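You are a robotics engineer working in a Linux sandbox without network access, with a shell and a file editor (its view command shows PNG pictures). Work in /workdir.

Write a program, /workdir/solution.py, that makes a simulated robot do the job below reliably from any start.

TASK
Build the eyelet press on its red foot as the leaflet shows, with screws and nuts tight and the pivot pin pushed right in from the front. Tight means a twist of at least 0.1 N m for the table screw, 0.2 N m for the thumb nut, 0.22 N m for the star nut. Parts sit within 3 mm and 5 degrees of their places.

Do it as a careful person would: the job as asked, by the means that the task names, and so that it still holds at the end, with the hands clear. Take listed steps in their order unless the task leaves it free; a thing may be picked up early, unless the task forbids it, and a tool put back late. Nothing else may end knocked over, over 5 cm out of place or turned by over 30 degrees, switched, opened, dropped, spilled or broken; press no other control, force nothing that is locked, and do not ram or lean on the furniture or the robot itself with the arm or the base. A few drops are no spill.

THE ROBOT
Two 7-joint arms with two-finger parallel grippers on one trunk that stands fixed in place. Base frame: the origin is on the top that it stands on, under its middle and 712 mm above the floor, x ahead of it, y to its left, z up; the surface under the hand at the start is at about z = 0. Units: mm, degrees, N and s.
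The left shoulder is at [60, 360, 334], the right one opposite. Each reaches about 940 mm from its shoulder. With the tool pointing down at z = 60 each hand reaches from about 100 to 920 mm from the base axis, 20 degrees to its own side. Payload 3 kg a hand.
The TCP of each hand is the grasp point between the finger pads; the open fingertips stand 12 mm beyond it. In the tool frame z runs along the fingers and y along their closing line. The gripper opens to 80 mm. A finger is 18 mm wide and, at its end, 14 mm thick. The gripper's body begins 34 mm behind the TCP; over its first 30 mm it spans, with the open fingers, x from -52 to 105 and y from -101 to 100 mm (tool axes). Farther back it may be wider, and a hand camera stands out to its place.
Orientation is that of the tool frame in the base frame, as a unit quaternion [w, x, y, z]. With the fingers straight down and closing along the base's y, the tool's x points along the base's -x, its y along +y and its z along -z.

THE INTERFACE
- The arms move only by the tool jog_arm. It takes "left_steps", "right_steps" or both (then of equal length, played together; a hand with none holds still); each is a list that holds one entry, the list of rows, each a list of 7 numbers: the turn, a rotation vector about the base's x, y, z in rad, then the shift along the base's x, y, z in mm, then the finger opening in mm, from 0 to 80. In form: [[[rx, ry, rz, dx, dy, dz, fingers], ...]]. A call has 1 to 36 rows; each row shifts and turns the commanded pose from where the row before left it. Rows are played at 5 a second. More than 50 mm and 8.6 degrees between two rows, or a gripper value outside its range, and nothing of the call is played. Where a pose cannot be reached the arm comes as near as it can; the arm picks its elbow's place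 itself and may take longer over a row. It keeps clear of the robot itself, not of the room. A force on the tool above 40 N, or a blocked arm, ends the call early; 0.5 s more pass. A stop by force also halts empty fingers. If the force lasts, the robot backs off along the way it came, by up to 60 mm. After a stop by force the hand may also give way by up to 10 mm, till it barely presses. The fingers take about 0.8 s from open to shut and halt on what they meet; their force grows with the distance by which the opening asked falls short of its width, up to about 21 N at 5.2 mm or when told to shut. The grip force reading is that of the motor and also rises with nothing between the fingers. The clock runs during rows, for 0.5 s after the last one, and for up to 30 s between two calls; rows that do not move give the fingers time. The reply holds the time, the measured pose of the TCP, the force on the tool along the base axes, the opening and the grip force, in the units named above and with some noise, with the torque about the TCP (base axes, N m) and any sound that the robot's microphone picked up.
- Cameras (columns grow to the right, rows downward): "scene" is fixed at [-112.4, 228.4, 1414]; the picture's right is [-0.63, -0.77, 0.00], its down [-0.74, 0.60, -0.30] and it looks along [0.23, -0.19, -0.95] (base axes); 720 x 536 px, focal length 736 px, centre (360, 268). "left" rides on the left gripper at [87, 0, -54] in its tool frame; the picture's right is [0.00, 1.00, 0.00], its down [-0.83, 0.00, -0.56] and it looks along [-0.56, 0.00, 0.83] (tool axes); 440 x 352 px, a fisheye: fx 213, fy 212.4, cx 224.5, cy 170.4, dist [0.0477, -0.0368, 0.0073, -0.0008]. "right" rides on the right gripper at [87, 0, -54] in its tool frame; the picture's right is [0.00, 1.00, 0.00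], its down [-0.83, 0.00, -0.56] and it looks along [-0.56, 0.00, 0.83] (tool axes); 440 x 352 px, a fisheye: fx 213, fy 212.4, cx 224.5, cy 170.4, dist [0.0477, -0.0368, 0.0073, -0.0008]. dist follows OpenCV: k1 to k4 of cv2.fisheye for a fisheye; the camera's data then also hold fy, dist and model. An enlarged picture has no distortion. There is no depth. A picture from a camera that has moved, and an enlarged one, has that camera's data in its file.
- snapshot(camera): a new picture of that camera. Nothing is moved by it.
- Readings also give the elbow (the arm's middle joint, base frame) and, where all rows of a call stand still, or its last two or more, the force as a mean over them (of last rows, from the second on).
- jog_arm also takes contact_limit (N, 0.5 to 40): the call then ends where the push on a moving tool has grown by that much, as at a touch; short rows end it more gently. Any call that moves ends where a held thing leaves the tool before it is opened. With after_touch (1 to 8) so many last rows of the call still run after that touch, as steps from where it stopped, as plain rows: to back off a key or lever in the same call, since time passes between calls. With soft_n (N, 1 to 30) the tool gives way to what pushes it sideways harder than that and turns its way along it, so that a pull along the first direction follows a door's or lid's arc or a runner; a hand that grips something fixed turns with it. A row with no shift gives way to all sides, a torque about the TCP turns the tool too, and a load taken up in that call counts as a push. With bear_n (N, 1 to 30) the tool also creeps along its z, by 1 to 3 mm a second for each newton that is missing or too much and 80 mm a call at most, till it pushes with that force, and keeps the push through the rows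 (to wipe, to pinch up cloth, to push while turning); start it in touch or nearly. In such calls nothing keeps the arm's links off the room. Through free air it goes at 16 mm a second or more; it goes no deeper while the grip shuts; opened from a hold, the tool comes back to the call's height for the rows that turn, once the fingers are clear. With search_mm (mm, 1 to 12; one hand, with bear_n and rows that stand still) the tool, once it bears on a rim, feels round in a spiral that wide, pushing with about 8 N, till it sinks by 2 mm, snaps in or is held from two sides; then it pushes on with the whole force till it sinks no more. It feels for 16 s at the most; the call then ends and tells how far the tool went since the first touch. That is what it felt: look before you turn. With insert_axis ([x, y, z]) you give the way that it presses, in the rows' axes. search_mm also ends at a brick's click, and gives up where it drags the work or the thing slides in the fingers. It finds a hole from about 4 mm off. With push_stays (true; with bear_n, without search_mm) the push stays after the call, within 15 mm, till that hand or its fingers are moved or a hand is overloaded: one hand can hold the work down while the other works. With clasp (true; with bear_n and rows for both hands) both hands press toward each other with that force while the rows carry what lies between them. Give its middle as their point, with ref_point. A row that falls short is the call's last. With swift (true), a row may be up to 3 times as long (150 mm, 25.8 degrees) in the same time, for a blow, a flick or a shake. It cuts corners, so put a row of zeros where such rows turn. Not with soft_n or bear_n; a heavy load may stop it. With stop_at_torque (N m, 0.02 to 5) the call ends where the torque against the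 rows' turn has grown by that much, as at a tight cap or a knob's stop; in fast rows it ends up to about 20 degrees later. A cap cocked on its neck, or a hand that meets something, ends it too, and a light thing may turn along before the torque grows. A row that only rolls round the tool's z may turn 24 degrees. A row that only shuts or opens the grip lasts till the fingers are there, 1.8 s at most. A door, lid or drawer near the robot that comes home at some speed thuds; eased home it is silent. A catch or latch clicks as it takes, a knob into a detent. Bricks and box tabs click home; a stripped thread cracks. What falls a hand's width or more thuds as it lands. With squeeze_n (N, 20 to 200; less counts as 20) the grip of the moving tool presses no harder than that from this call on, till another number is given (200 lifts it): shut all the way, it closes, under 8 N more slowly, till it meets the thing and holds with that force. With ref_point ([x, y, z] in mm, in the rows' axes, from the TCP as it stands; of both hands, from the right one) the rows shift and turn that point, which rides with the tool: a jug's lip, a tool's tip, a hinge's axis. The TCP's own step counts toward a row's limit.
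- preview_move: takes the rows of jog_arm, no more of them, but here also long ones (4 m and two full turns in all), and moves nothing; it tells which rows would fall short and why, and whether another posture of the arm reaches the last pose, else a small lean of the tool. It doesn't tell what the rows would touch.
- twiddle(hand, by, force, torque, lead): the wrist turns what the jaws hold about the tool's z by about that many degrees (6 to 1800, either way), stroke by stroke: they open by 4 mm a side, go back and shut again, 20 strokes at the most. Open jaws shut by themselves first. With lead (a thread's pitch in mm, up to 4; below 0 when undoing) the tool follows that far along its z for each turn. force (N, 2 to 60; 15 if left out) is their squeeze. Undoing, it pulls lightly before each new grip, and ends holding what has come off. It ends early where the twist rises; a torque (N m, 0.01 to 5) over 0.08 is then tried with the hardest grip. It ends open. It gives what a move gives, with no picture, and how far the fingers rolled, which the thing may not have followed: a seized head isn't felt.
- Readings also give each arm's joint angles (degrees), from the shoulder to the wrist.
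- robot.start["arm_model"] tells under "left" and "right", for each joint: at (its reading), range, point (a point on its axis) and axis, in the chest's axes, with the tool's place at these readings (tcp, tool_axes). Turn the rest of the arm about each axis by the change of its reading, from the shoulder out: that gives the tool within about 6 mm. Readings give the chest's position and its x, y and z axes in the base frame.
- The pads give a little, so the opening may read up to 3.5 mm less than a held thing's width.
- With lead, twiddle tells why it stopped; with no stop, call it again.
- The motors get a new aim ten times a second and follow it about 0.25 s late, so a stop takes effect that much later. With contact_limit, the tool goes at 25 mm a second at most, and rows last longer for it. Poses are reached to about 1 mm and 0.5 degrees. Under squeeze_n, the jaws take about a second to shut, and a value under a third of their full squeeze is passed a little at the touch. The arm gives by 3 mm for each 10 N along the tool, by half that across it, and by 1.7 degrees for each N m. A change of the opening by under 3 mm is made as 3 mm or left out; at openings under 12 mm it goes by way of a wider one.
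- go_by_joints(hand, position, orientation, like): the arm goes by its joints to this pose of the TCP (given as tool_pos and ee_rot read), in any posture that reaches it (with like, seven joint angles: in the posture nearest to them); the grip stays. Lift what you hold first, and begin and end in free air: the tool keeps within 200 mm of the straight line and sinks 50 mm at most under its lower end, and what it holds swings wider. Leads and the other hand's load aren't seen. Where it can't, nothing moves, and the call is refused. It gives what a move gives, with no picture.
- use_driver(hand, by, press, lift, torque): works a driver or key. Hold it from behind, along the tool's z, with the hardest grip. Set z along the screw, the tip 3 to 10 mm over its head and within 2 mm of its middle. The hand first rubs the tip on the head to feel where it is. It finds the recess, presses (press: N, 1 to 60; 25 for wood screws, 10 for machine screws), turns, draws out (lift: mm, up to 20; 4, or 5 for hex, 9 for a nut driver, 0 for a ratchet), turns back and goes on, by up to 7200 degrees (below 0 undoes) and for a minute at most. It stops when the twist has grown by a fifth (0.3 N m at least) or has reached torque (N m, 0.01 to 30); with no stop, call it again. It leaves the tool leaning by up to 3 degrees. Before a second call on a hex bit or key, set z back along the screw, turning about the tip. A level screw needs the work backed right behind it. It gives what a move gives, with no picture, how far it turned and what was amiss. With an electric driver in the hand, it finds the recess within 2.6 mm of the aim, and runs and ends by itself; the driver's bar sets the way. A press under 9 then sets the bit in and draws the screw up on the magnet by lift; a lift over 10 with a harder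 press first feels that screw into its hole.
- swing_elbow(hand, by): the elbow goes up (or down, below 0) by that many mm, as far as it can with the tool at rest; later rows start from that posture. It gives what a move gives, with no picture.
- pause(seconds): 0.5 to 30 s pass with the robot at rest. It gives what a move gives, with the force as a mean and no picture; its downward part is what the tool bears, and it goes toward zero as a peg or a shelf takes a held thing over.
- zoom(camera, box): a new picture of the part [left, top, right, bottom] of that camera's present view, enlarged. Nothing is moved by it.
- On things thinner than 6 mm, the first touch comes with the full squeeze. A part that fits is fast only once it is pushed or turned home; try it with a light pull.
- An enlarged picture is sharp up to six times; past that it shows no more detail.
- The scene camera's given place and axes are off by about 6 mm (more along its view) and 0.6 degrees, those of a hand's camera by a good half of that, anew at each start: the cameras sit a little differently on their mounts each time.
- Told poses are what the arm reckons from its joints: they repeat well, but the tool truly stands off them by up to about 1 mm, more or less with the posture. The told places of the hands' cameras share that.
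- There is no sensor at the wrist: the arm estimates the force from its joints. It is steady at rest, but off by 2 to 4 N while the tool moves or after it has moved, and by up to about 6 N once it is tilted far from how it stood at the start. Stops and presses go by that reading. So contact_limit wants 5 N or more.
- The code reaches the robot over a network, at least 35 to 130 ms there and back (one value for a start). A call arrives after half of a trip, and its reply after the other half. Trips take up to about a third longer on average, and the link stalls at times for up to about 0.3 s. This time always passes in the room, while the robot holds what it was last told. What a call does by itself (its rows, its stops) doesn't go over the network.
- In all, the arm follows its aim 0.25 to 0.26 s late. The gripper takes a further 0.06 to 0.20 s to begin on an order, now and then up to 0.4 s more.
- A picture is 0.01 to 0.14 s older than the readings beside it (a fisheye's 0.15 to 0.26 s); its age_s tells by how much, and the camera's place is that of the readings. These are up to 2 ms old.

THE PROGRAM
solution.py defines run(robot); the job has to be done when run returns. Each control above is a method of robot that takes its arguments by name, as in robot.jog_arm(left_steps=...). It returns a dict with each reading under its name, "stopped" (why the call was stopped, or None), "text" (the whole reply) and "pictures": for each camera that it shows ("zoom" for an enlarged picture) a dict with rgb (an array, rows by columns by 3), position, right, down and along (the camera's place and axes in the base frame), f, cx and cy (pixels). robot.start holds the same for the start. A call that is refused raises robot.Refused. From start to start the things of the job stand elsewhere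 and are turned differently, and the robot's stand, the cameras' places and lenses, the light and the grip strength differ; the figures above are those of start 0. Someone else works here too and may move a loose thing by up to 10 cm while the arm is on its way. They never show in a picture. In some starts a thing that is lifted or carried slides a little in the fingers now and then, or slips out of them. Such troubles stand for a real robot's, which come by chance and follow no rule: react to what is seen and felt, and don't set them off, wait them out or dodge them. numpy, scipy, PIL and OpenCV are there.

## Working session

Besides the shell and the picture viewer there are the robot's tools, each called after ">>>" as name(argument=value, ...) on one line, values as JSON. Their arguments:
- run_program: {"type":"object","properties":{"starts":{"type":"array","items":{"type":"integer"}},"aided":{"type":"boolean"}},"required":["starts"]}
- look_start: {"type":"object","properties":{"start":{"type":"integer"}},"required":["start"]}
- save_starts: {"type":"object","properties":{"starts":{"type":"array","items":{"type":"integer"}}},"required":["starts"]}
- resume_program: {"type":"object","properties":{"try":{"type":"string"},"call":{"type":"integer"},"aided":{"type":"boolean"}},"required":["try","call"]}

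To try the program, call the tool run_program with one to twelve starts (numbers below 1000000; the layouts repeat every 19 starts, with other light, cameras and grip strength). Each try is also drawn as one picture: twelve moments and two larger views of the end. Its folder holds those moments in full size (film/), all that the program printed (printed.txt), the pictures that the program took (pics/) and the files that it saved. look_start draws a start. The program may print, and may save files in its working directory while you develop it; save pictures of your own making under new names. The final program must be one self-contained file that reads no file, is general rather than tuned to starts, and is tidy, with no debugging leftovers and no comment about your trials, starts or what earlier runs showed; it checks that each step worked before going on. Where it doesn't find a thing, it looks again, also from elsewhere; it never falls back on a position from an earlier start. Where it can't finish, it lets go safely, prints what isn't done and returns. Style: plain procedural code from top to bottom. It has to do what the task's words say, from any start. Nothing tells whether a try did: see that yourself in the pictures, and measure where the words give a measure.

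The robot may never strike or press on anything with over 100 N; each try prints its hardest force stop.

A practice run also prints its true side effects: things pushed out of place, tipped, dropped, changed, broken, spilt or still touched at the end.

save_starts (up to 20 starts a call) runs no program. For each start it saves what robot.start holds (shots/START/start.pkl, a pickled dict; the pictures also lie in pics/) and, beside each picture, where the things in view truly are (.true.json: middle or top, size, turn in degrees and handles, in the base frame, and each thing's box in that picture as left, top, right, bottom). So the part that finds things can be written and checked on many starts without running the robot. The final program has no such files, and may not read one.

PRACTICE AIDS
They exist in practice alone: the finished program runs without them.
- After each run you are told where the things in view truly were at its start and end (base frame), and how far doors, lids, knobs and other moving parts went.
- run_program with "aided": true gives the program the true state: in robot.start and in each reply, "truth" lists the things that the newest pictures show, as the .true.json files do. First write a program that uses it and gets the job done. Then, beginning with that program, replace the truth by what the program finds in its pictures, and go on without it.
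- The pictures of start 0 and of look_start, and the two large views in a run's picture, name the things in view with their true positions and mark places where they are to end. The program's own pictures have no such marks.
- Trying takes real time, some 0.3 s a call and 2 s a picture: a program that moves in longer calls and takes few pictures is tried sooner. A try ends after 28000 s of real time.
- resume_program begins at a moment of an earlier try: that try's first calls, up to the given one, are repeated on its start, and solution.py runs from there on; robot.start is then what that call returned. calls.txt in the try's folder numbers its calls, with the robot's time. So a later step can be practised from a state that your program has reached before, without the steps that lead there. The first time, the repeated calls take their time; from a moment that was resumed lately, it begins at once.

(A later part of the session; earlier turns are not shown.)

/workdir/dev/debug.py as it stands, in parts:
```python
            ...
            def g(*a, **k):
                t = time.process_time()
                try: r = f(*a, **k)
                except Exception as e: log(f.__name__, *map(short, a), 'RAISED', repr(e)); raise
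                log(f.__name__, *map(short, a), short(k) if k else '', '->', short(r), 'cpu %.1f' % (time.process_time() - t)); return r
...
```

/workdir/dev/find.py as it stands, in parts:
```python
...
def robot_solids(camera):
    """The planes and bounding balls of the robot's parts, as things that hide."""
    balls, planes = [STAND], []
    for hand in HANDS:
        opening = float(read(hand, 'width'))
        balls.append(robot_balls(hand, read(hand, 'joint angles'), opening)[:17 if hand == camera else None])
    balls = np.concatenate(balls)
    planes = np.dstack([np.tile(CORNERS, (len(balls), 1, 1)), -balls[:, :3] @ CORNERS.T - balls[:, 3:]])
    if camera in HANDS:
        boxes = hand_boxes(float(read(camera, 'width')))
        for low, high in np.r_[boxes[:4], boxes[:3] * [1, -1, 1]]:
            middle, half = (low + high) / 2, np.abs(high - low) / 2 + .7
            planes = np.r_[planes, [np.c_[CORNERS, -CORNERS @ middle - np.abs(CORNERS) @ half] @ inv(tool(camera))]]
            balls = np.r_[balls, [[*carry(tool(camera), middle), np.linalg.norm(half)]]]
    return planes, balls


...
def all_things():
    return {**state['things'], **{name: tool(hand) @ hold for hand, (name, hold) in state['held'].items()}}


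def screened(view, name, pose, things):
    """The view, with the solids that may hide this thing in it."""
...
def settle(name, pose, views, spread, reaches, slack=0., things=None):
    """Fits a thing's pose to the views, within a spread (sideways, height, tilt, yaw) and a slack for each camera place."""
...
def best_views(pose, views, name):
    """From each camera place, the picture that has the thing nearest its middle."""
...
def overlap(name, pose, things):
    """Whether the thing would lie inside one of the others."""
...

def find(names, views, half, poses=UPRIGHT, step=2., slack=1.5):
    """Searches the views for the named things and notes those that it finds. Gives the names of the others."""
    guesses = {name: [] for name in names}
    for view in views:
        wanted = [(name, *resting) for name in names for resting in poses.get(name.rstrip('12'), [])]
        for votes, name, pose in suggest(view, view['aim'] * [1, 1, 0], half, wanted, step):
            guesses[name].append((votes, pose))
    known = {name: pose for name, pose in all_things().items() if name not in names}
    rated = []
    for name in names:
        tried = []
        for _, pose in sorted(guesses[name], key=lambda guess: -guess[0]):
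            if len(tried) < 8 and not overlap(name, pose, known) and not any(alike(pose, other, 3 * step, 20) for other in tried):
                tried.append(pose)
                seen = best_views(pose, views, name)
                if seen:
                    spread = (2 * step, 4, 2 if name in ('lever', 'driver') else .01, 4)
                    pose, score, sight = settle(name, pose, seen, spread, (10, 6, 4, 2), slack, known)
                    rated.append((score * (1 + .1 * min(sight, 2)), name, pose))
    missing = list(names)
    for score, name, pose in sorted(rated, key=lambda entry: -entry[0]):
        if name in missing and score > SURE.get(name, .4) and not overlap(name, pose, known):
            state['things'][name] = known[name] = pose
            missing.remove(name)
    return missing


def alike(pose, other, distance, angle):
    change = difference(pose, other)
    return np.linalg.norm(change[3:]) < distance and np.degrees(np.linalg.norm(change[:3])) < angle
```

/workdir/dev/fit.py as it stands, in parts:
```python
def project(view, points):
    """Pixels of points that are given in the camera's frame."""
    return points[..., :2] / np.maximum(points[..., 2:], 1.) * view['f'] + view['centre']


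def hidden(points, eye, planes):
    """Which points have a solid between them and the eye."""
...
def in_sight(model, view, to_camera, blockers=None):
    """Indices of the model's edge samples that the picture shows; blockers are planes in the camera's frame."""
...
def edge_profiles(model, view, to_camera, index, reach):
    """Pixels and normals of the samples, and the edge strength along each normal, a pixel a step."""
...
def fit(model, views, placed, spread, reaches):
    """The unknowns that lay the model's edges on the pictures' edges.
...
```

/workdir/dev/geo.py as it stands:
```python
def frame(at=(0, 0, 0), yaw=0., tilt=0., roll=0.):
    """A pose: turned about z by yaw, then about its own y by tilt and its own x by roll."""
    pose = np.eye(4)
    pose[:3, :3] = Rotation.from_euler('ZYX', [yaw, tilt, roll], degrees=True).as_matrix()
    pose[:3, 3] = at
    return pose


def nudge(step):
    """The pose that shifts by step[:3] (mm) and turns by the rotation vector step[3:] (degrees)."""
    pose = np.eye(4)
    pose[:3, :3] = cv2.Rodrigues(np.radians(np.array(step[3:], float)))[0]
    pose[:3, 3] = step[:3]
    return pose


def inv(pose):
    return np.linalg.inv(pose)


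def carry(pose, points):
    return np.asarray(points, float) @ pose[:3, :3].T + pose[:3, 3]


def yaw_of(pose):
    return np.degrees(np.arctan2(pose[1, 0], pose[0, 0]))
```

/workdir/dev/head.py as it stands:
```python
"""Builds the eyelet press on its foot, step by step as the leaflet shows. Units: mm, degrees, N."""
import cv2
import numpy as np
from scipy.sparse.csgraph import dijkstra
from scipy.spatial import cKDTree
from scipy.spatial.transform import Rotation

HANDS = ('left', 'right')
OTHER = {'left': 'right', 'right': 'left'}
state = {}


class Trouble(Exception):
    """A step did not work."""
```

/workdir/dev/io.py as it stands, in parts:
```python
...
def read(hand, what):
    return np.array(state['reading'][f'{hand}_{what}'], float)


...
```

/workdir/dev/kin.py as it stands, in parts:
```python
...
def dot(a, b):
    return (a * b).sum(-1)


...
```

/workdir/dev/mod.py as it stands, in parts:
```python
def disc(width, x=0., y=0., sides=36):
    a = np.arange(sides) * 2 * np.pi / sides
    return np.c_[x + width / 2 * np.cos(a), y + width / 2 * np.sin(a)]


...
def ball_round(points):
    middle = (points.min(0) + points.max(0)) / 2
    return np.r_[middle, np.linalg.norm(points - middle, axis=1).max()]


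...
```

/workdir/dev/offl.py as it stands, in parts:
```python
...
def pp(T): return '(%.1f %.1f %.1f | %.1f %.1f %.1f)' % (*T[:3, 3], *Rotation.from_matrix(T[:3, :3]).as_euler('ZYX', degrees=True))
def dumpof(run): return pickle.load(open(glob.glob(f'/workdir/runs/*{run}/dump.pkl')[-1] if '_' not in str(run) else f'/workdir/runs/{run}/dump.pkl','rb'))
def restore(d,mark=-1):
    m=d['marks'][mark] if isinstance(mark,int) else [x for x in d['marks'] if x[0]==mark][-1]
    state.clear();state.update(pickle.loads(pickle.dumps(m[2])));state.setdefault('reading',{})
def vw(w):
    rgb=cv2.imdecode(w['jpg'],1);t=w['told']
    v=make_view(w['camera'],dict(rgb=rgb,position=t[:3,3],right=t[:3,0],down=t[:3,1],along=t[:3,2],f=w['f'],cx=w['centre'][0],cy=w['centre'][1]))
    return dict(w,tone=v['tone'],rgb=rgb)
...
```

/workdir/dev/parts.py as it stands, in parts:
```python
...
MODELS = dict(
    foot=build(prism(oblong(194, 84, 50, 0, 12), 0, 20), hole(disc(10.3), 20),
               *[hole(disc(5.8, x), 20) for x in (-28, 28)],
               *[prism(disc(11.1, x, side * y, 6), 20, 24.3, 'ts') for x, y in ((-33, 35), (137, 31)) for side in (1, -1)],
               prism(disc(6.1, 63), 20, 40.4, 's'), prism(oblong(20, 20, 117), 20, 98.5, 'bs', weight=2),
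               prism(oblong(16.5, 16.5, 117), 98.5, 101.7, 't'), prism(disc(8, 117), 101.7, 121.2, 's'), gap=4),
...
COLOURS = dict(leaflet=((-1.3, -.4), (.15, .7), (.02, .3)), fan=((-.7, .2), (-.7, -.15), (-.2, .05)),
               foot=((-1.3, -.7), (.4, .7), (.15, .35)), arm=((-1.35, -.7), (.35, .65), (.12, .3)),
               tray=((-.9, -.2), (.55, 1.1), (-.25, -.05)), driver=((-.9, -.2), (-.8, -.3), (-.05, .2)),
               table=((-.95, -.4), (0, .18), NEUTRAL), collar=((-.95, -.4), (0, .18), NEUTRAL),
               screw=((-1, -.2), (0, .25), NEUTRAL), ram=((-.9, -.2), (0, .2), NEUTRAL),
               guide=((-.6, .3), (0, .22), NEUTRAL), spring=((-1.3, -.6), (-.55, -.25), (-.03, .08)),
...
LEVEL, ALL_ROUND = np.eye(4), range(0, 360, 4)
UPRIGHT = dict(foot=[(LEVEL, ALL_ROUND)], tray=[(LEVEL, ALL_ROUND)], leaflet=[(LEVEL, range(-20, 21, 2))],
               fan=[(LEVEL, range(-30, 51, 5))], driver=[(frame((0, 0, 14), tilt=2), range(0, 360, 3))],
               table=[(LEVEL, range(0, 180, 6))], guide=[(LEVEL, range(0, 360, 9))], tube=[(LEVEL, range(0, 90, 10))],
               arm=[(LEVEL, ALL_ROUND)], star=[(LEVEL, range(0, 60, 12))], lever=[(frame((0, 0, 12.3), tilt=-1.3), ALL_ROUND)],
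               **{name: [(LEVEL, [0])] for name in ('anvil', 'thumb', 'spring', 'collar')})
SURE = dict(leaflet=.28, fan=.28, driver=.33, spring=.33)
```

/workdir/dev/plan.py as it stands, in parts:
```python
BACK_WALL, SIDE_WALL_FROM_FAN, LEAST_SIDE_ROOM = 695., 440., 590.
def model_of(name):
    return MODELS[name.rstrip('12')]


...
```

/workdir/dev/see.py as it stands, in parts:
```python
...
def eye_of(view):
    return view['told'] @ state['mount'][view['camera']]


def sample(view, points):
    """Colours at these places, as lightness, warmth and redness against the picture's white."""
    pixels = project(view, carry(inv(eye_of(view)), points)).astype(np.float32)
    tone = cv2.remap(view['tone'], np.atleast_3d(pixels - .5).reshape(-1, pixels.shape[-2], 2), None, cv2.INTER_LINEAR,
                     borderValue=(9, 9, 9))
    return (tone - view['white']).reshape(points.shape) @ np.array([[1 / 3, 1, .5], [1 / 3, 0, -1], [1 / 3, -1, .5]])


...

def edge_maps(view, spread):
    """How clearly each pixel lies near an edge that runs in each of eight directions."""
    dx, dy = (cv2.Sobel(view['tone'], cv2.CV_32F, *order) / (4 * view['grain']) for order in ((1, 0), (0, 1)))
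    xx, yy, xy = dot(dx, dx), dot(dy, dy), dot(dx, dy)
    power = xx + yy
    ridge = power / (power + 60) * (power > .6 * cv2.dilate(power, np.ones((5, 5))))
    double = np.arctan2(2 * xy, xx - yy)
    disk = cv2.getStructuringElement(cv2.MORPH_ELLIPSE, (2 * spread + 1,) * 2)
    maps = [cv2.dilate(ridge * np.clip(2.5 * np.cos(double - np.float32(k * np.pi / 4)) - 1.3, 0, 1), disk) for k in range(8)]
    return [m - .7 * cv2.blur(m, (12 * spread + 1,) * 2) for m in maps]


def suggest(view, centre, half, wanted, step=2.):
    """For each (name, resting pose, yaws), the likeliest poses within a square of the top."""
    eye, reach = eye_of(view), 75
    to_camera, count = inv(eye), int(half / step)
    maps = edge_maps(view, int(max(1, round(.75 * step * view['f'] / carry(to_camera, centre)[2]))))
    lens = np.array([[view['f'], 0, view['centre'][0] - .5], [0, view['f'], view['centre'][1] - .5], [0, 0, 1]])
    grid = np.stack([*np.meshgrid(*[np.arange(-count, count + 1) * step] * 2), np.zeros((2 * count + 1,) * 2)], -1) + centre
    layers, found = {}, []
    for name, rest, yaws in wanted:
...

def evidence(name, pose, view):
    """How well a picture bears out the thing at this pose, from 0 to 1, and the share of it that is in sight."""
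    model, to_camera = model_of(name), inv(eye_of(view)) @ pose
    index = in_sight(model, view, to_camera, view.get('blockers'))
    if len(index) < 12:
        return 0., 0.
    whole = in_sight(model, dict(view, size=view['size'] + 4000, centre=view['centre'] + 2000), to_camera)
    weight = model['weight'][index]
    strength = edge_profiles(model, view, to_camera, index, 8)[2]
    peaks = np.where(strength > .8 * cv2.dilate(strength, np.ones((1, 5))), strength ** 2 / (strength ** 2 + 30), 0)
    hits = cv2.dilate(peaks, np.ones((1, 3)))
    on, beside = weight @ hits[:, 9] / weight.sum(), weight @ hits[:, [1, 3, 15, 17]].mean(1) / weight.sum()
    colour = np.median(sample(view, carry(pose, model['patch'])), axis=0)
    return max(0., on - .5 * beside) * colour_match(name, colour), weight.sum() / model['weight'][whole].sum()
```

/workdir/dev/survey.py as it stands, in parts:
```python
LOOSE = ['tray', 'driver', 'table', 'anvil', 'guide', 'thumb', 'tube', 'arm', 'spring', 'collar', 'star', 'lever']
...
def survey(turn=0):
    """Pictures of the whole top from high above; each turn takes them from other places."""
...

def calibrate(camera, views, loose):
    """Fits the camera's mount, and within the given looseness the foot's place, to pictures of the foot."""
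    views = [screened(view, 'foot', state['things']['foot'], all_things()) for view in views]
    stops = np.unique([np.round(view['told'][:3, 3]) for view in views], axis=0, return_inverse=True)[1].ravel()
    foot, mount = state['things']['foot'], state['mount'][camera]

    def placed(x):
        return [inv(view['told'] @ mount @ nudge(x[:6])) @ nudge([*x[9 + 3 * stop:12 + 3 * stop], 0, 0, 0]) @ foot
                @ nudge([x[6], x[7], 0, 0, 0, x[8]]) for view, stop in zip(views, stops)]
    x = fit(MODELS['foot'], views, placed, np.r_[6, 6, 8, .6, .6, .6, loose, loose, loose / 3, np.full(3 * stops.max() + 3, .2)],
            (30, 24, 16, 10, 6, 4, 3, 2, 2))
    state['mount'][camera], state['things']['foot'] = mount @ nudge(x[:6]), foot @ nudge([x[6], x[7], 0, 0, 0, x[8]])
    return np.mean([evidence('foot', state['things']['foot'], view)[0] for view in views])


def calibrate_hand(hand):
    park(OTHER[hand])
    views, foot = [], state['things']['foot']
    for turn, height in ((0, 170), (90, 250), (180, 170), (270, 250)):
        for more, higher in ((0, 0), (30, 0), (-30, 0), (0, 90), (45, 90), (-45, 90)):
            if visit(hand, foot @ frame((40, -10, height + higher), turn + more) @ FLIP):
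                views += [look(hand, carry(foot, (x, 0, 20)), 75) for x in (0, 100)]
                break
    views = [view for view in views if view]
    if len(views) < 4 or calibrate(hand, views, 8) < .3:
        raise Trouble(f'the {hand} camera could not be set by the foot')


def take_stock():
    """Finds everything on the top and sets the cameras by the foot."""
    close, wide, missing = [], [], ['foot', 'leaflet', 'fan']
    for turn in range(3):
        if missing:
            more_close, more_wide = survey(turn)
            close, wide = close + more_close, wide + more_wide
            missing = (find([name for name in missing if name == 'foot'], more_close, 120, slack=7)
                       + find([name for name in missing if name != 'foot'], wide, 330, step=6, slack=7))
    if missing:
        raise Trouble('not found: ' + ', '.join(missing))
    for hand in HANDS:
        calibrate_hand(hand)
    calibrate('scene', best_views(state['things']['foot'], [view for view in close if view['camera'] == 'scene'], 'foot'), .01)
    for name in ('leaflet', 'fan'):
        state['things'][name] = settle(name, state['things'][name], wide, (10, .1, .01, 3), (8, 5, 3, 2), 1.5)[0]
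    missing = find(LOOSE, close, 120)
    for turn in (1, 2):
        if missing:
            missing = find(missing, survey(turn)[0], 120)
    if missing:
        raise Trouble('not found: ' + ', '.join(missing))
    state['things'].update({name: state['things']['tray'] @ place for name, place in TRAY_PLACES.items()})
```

```bash
cd /workdir; python - <<'E'
s=open('dev/see.py').read()
a=s.index("def suggest(");b=s.index("def evidence(")
s=s[:a]+'''def unbounded(view):
    return dict(view, size=view['size'] + 4000, centre=view['centre'] + 2000)


def suggest(view, half, wanted, step):
    """For each (name, resting pose, yaws), the likeliest poses within a square of the top round the view's aim."""
    eye, centre, reach, count = eye_of(view), view['aim'] * [1, 1, 0], 75, int(half / step)
    to_camera, size = inv(eye), 2 * count + 1
    maps = edge_maps(view, int(max(1, round(.75 * step * view['f'] / carry(to_camera, centre)[2]))))
    lens = np.array([[view['f'], 0, view['centre'][0] - .5], [0, view['f'], view['centre'][1] - .5], [0, 0, 1]])
    corner, colours, layers, found = centre - np.array([1, 1, 0]) * (count + reach) * step, colours_of(view), {}, []

    def shifted(kind, point):
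        level = round(point[2] / (5 * step)) * 5 * step
        if (kind, level) not in layers:
            warp = lens @ (to_camera @ np.array([[step, 0, 0, 0], [0, step, 0, 0], [*corner[:2], level, 1]]).T)[:3]
            layers[kind, level] = cv2.warpPerspective(maps[kind], warp, (size + 2 * reach,) * 2,
                                                      flags=cv2.WARP_INVERSE_MAP | cv2.INTER_LINEAR)
        point = point + (point - eye[:3, 3]) * (level - point[2]) / (point[2] - eye[2, 3])
        i, j = (min(max(round((point[k] - centre[k]) / step) + reach, 0), 2 * reach) for k in (0, 1))
        return layers[kind, level][j:j + size, i:i + size]
    for name, rest, yaws in wanted:
        model = model_of(name)
        maps[name] = cv2.blur(colour_match(name, colours), (3, 3))
        centred = frame(-ball_round(carry(rest, model['skin']))[:3] * [1, 1, 0]) @ rest
        best, best_yaw = np.zeros((2, size, size), np.float32)
        for yaw in yaws:
            pose = frame(centre, yaw) @ centred
            tint = np.minimum(1, sum(shifted(name, point) for point in carry(pose, model['patch'][3::19])) / 5)
            if tint.max() < .6:
                continue
            index = in_sight(model, unbounded(view), to_camera @ pose)
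            if len(index) < 12:
                continue
            total = np.cumsum(model['weight'][index])
            index = index[np.searchsorted(total, (np.arange(72) + .5) / 72 * total[-1])]
            points = model['points'][index]
            along = np.subtract(*project(view, carry(to_camera @ pose, [points + model['along'][index], points])))
            kinds = np.round(np.arctan2(-along[:, 0], along[:, 1]) * 8 / np.pi).astype(int) % 8
            votes = tint * sum(map(shifted, kinds.tolist(), carry(pose, points))) / 72
            best_yaw[votes > best] = yaw
            best = np.maximum(best, votes)
        peaks = np.argwhere((best == cv2.dilate(best, np.ones((11, 11)))) & (best > max(.14, .75 * best.max())))
        for j, i in sorted(peaks, key=lambda peak: -best[tuple(peak)])[:3]:
            found.append((best[j, i], name, frame(centre + (np.array([i, j, count]) - count) * step, best_yaw[j, i]) @ centred))
    return found


def evidence(name, pose, view):
    """How well a picture bears out the thing at this pose, from 0 to 1, and the share of it that is in sight."""
    model, to_camera = model_of(name), inv(eye_of(view)) @ pose
    index = in_sight(model, view, to_camera, view['blockers'])
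    patch = carry(to_camera, model['patch'])
    pixels = project(view, patch[~hidden(patch, np.zeros(3), view['blockers'])]).astype(int)
    pixels = pixels[(pixels >= 0).all(1) & (pixels < view['size']).all(1)]
    if len(index) < 12 or len(pixels) < 12:
        return 0., 0.
    weight = model['weight'][index]
    _, normal, strength = edge_profiles(model, view, to_camera, index, 8)
    peaks = np.where(strength > .8 * cv2.dilate(strength, np.ones((1, 5))), strength ** 2 / (strength ** 2 + 30), 0)
    hits = cv2.dilate(peaks, np.ones((1, 3)))
    support = hits[:, 9] - .5 * hits[:, [1, 3, 15, 17]].mean(1)
    overall = weight @ support / weight.sum()
    facing = weight * (disc(2, sides=8)[:4] @ normal.T) ** 8 / weight.sum()
    weakest = ((facing @ support + .02 * overall) / (facing.sum(1) + .02)).min()
    colour = np.median(colours_of(view, pixels), axis=0)
    share = weight.sum() / model['weight'][in_sight(model, unbounded(view), to_camera)].sum()
    return max(0., overall + weakest) / 2 * colour_match(name, colour), share
'''
a=s.index("def sample(");b=s.index("def edge_maps(")
s=s[:a]+'''def colours_of(view, pixels=None):
    """Lightness, warmth and redness against the picture's white."""
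    tone = view['tone'] if pixels is None else view['tone'][pixels[:, 1], pixels[:, 0]]
    return (tone - view['white']) @ np.float32([[1 / 3, 1, .5], [1 / 3, 0, -1], [1 / 3, -1, .5]])


def colour_match(name, colours):
    low, high = np.float32(COLOURS[name.rstrip('12')]).T
    off = np.maximum(np.maximum(low - colours, colours - high), 0) / np.float32([.25, .12, .1])
    return np.exp(-.5 * dot(off, off))


'''+s[b:]
s=s.replace("    return [m - .7 * cv2.blur(m, (12 * spread + 1,) * 2) for m in maps]","    return {kind: m - .7 * cv2.blur(m, (12 * spread + 1,) * 2) for kind, m in enumerate(maps)}")
open('dev/see.py','w').write(s)
s=open('dev/find.py').read()
a=s.index("def find(");b=s.index("def alike(")
s=s[:a]+'''def find(names, views, half, poses=UPRIGHT, step=2., slack=1.5):
    """Searches the views for the named things and notes those that it finds. Gives the names of the others."""
    wanted = [(name, *resting) for name in names for resting in poses.get(name.rstrip('12'), [])]
    guesses = sorted([(*guess, view) for view in views for guess in suggest(view, half, wanted, step)], key=lambda g: -g[0])
    known = {name: pose for name, pose in all_things().items() if name not in names}
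    rated = []
    for name in names:
        spread, checked, tried = (2 * step, 4, 2 if name in ('lever', 'driver') else .01, 4), [], []
        for _, _, pose, view in [guess for guess in guesses if guess[1] == name][:40]:
            if pose[0, 3] < BACK_WALL and not overlap(name, pose, known):
                pose, score, sight = settle(name, pose, [view], (step, .1, .01, 3), (5, 3), 0, known)
                checked.append((score * min(1, 2 * sight), pose))
        for _, pose in sorted(checked, key=lambda entry: -entry[0]):
            seen = best_views(pose, views, name)
            if seen and len(tried) < 4 and not any(alike(pose, other, 12, 20) for other in tried):
                tried.append(pose)
                pose, score, sight = settle(name, pose, seen, spread, (10, 6, 4, 2), slack, known)
                rated.append((score * (.9 + .1 * min(sight, 2)), name, pose))
    missing = list(names)
    for score, name, pose in sorted(rated, key=lambda entry: -entry[0]):
        if name in missing and score > SURE.get(name, .4) and not overlap(name, pose, known):
            state['things'][name] = known[name] = pose
            missing.remove(name)
    state['rated'] = rated
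    return missing


'''+s[b:]
open('dev/find.py','w').write(s)
s=open('dev/survey.py').read()
s=s.replace("""    for hand in HANDS:
        calibrate_hand(hand)""","""    state['things']['foot'][2, 3] = 0
    for hand in HANDS:
        calibrate_hand(hand)""")
open('dev/survey.py','w').write(s)
E
cat > tmp/t.py <<'E'
exec(open('dev/offl.py').read())
for r in sys.argv[1:]:
    d=dumpof(r);restore(d);V=[vw(w) for w in d['views']];close=[v for v in V if v['aim'][2]==0];wide=[v for v in V if v['aim'][2]==130]
    def rep():
        for n in dict.fromkeys(x[1] for x in state['rated']):
            R=sorted([x for x in state['rated'] if x[1]==n],key=lambda x:-x[0])
            print('  ',n,pp(R[0][2]),' '.join('%.2f'%x[0]+('*' if np.linalg.norm(x[2][:3,3]-R[0][2][:3,3])<10 else '') for x in R))
    state['things']={};t=time.time();print(find(['foot'],close,120,slack=7),time.time()-t);rep()
    print(find(['leaflet','fan'],wide,330,step=6,slack=7));rep()
    t=time.time();print(find(LOOSE,close,120),time.time()-t);rep()
E
export OMP_NUM_THREADS=1 OPENBLAS_NUM_THREADS=1; (python tmp/t.py 017_start0 > tmp/o1 &  python tmp/t.py 017_start36 > tmp/o2; wait); cat tmp/o1 tmp/o2
```

```text
[] 7.692949295043945
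   foot (333.0 -34.1 -1.3 | -89.7 0.0 -0.0) 0.69* 0.01 0.01 0.00
['fan']
   leaflet (480.4 -134.8 1.5 | -4.5 0.0 -0.0) 0.45* 0.40* 0.22 0.20
[] 40.49804186820984
   tray (354.1 -334.9 0.4 | -84.3 0.0 0.0) 0.54* 0.09 0.02
   driver (200.8 -129.0 12.4 | -94.6 2.2 -0.2) 0.55* 0.19 0.15 0.14
   table (208.3 265.2 0.9 | 10.3 -0.0 -0.0) 0.69* 0.29 0.27 0.14
   anvil (361.3 -198.3 0.7 | 0.0 -0.0 -0.0) 0.61* 0.33 0.33 0.28
   guide (217.5 109.7 -0.4 | 87.0 -0.0 0.0) 0.57* 0.37 0.34 0.26
   thumb (187.2 -267.3 -1.0 | -0.0 0.0 -0.0) 0.63* 0.15 0.07 0.06
   tube (338.2 148.0 0.6 | -2.5 0.0 0.0) 0.68* 0.32 0.29 0.17
   arm (123.2 128.8 0.1 | 125.9 -0.0 0.0) 0.57* 0.38 0.19 0.17
   spring (446.3 143.2 1.0 | 0.0 -0.0 0.0) 0.52* 0.34 0.18 0.12
   collar (395.6 121.7 0.3 | 0.1 0.0 -0.0) 0.61* 0.42 0.28 0.21
   star (186.6 -352.1 -0.8 | -3.0 -0.0 0.0) 0.76* 0.60 0.57 0.29
   lever (360.9 -493.4 11.7 | 23.7 -1.6 0.2) 0.63* 0.32 0.25 0.25
[] 7.573700189590454
   foot (333.5 -235.1 -1.5 | -89.7 0.0 -0.0) 0.63* 0.28 0.16 0.15
['fan']
   leaflet (499.4 -336.8 0.6 | 0.5 0.0 -0.0) 0.47* 0.42 0.31 0.25
['driver'] 39.940471172332764
   tray (359.0 -559.9 -0.1 | -88.2 0.0 0.0) 0.51* 0.30 0.07 0.06
   driver (197.3 -301.8 11.5 | -83.4 2.8 -0.1) 0.31* 0.24 0.09 0.05
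   table (240.0 -116.0 0.6 | 125.3 -0.0 0.0) 0.56* 0.26 0.24 0.20
   anvil (497.7 -591.1 -1.3 | 0.0 -0.0 0.0) 0.53* 0.27 0.22 0.19
   guide (502.9 -75.1 -1.4 | -110.8 0.0 -0.0) 0.45* 0.37 0.33 0.24
   thumb (315.9 -422.7 0.7 | 0.0 0.0 0.0) 0.52* 0.27 0.25 0.08
   tube (267.0 25.4 0.6 | 82.1 -0.0 0.0) 0.58* 0.29 0.28 0.27
   arm (398.8 -19.4 -0.6 | -89.9 -0.0 0.0) 0.45* 0.31 0.24 0.11
   spring (148.5 -0.8 0.9 | 0.0 -0.0 -0.0) 0.38* 0.19 0.18 0.08
   collar (79.8 -5.3 0.1 | -0.1 0.0 0.0) 0.51* 0.39 0.20 0.12
   star (161.0 -457.3 -0.6 | 2.9 0.0 0.0) 0.66* 0.38 0.30 0.25
   lever (89.3 -574.3 12.9 | 45.6 -2.4 0.8) 0.74* 0.42 0.39 0.38
```

```bash
cd /workdir; python - <<'E'
s=open('dev/see.py').read()
a=s.index("    def shifted(");b=s.index("    for name, rest, yaws in wanted:")
s=s[:a]+'''    def tally(kinds, points):
        levels = np.round(points[:, 2] / (5 * step)) * 5 * step
        points = points + (points - eye[:3, 3]) * ((levels - points[:, 2]) / (points[:, 2] - eye[2, 3]))[:, None]
        offsets = np.clip(np.round((points - centre)[:, :2] / step).astype(int) + reach, 0, 2 * reach)
        total = np.zeros((size, size), np.float32)
        for kind, level, (i, j) in zip(kinds, levels.tolist(), offsets.tolist()):
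            if (kind, level) not in layers:
                warp = lens @ (to_camera @ np.array([[step, 0, 0, 0], [0, step, 0, 0], [*corner[:2], level, 1]]).T)[:3]
                layers[kind, level] = cv2.warpPerspective(maps[kind], warp, (size + 2 * reach,) * 2,
                                                          flags=cv2.WARP_INVERSE_MAP | cv2.INTER_LINEAR)
            total += layers[kind, level][j:j + size, i:i + size]
        return total / len(points)
'''+s[b:]
s=s.replace("""            tint = np.minimum(1, sum(shifted(name, point) for point in carry(pose, model['patch'][3::19])) / 5)
            if tint.max() < .6:""","""            tint = np.minimum(1, 1.5 * tally([name] * 10, carry(pose, probes)))
            if tint.max() < .7:""")
s=s.replace("        best, best_yaw = np.zeros","        probes = model['patch'][np.linspace(0, len(model['patch']) - 1, 10).astype(int)]\n        best, best_yaw = np.zeros")
s=s.replace("tint * sum(map(shifted, kinds.tolist(), carry(pose, points))) / 72","tint * tally(kinds.tolist(), carry(pose, points))")
open('dev/see.py','w').write(s)
s=open('dev/survey.py').read()
a=s.index("def calibrate(");b=s.index("def calibrate_hand(")
s=s[:a]+'''def calibrate(camera, views, loose):
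    """Fits the camera's mount, and within the given looseness the foot's place, to pictures of the foot."""
    foot, mount, sightings = state['things']['foot'], state['mount'][camera], []
    for view in views:
        middle = dict(view, aim=carry(foot, (50, 0, 0)))
        guesses = suggest(middle, 36, [('foot', LEVEL, yaw_of(foot) + np.array([-2, 0, 2]))], 1.5)
        if guesses:
            pose, score, _ = settle('foot', max(guesses, key=lambda guess: guess[0])[2], [view], (4, 6, .6, 3), (12, 8, 5, 3))
            if score > .3:
                sightings.append((screened(view, 'foot', pose, all_things()), inv(eye_of(view)) @ pose))
    if len(sightings) < .6 * len(views) or not sightings:
        return False
    views = [view for view, _ in sightings]
    spread = np.r_[6, 6, 8, .6, .6, .6, loose, loose, loose / 3]

    def placed(x):
        return [inv(view['told'] @ mount @ nudge(x[:6])) @ foot @ nudge([x[6], x[7], 0, 0, 0, x[8]]) for view in views]

    def misses(x):
        marks = [[0, -40, 20], [0, 40, 20], [117, 0, 20], [117, 0, 100]]
        return np.r_[np.ravel([carry(a, marks) - carry(b, marks) for a, (_, b) in zip(placed(x), sightings)]), x / spread]
    x = least_squares(misses, np.zeros(9), loss='soft_l1').x
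    x += fit(MODELS['foot'], views, lambda more: placed(x + more), spread / 2, (8, 5, 4, 3, 2, 2))
    state['mount'][camera], state['things']['foot'] = mount @ nudge(x[:6]), foot @ nudge([x[6], x[7], 0, 0, 0, x[8]])
    return True


'''+s[b:]
s=s.replace("if len(views) < 4 or calibrate(hand, views, 8) < .3:","if len(views) < 4 or not calibrate(hand, views, 8):")
s=s.replace("""    calibrate('scene', best_views(state['things']['foot'], [view for view in close if view['camera'] == 'scene'], 'foot'), .01)
""","""    if not calibrate('scene', best_views(state['things']['foot'], [view for view in close if view['camera'] == 'scene'], 'foot'), .01):
        close = [view for view in close if view['camera'] != 'scene']
""")
open('dev/survey.py','w').write(s)
s=open('dev/head.py').read()
s=s.replace("from scipy.sparse","from scipy.optimize import least_squares\nfrom scipy.sparse")
open('dev/head.py','w').write(s)
s=open('tmp/t.py').read()
s=s.replace("    t=time.time();print(find(LOOSE","""    state['things']['foot'][2,3]=0;state['mount']={c:np.eye(4) for c in state['mount']}
    for c in HANDS:
        vs=[v for v in V if v['camera']==c and abs(v['aim'][2]-19)<3];print(calibrate(c,vs,8),pp(state['mount'][c]),pp(state['things']['foot']))
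        print('   ',*[(settle('foot',state['things']['foot'],vs[i:i+2],(2,2,.01,1),(4,3,2))[0]-state['things']['foot'])[:3,3] for i in range(0,8,2)])
    print(calibrate('scene',best_views(state['things']['foot'],[v for v in close if v['camera']=='scene'],'foot'),.01),pp(state['mount']['scene']))
    t=time.time();print(find(LOOSE""")
open('tmp/t.py','w').write(s)
E
export OMP_NUM_THREADS=1 OPENBLAS_NUM_THREADS=1; (python tmp/t.py 017_start0 > tmp/o1 &  python tmp/t.py 017_start36 > tmp/o2; wait); cat tmp/o1 tmp/o2
```

```text
[] 4.968652248382568
   foot (333.0 -34.1 -1.3 | -89.7 0.0 -0.0) 0.69* 0.00 0.00 0.00
[]
   leaflet (480.4 -134.8 1.5 | -4.5 0.0 -0.0) 0.45* 0.40* 0.29 0.18
   fan (449.2 348.6 -0.3 | 9.8 -0.0 -0.0) 0.41* 0.40* 0.30 0.19
True (2.2 -0.2 -0.9 | -0.1 -0.0 0.1) (334.0 -34.9 -0.0 | -89.8 0.0 -0.0)
    [-0.   -0.05 -0.06] [ 0.08 -0.   -0.15] [-0.05 -0.18  0.33] [ 0.02  0.02 -0.01]
True (-1.0 2.5 -6.0 | -0.0 -0.2 0.2) (333.1 -35.1 -0.0 | -89.6 0.0 -0.0)
    [ 0.21  0.04 -0.27] [-0.02 -0.02 -0.07] [ 0.04  0.32 -0.06] [-0.03 -0.06  0.12]
True (0.8 1.8 -5.9 | -0.6 -0.1 -0.3)
[] 28.2038311958313
   tray (354.9 -335.1 1.5 | -84.3 0.0 0.0) 0.53*
   driver (201.5 -129.0 12.7 | -94.6 2.2 -0.2) 0.56* 0.21 0.21 0.00
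   table (209.0 265.4 1.3 | 10.3 -0.0 -0.0) 0.68* 0.35 0.26 0.23
   anvil (361.9 -198.6 1.4 | 0.0 -0.0 -0.0) 0.65* 0.36 0.31 0.29
   guide (217.3 109.7 0.6 | 87.1 -0.0 0.0) 0.60* 0.40 0.35 0.24
   thumb (187.3 -267.4 -0.2 | -0.0 0.0 -0.0) 0.66* 0.18 0.15 0.07
   tube (338.9 148.0 1.4 | -2.4 0.0 0.0) 0.68* 0.33 0.29 0.20
   arm (123.8 128.9 0.6 | 125.9 -0.0 0.0) 0.57* 0.39 0.28 0.20
   spring (448.2 143.8 0.8 | -0.0 -0.0 0.0) 0.53* 0.30 0.29 0.14
   collar (396.2 121.8 1.1 | 0.0 0.0 -0.0) 0.63* 0.38 0.33 0.28
   star (187.2 -352.7 -0.6 | -2.9 -0.0 0.0) 0.75* 0.61 0.58 0.27
   lever (361.8 -493.9 12.3 | 23.7 -1.6 0.2) 0.62* 0.27 0.27 0.26
[] 4.843884706497192
   foot (333.5 -235.1 -1.5 | -89.7 0.0 -0.0) 0.63* 0.28 0.15 0.14
[]
   leaflet (499.4 -336.8 0.6 | 0.5 0.0 -0.0) 0.47* 0.42 0.25 0.22
   fan (449.5 143.2 -0.6 | 5.8 -0.0 -0.0) 0.37* 0.29 0.28 0.25
True (0.0 2.9 -3.2 | 0.2 0.2 -0.2) (333.1 -235.4 0.0 | -89.6 0.0 -0.0)
    [ 0.18 -0.18 -0.51] [-0.28  0.22  0.02] [0.17 0.17 0.18] [-0.1  -0.11  0.03]
True (3.6 3.3 1.1 | -0.1 0.0 0.1) (333.7 -234.9 0.0 | -89.9 0.0 -0.0)
    [-0.01 -0.47 -0.29] [0.02 0.02 0.02] [0.03 0.14 0.25] [ 0.03 -0.03  0.32]
True (3.1 2.2 -1.3 | -0.3 0.7 -0.3)
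['driver'] 27.933489561080933
   tray (359.1 -559.3 2.0 | -88.3 0.0 0.0) 0.65* 0.13 0.10
   driver (197.4 -301.5 10.7 | -83.3 2.7 -0.1) 0.32* 0.14 0.11 0.02
   table (240.7 -116.1 0.7 | 125.2 -0.0 0.0) 0.68* 0.38 0.29 0.27
   anvil (499.2 -593.0 -1.1 | 0.1 -0.0 0.0) 0.66* 0.32 0.32 0.31
   guide (504.2 -75.2 -0.7 | -111.0 0.0 0.0) 0.65* 0.43 0.40 0.37
   thumb (316.4 -423.5 0.2 | 0.0 -0.0 -0.0) 0.71* 0.34 0.29 0.18
   tube (267.2 25.8 0.2 | 81.6 0.0 -0.0) 0.70* 0.33 0.32 0.22
   arm (399.3 -19.3 -0.5 | -90.0 -0.0 0.0) 0.58* 0.40 0.23 0.09
   spring (148.8 -0.3 0.5 | -0.0 -0.0 -0.0) 0.46* 0.26 0.20 0.00
   collar (80.3 -5.3 -0.1 | -0.1 0.0 0.0) 0.52* 0.40 0.34 0.30
   star (161.3 -458.0 -0.8 | 9.4 -0.0 0.0) 0.68* 0.37 0.29 0.28
   lever (89.6 -575.3 12.6 | 45.6 -2.2 0.8) 0.73* 0.50 0.24 0.20
```

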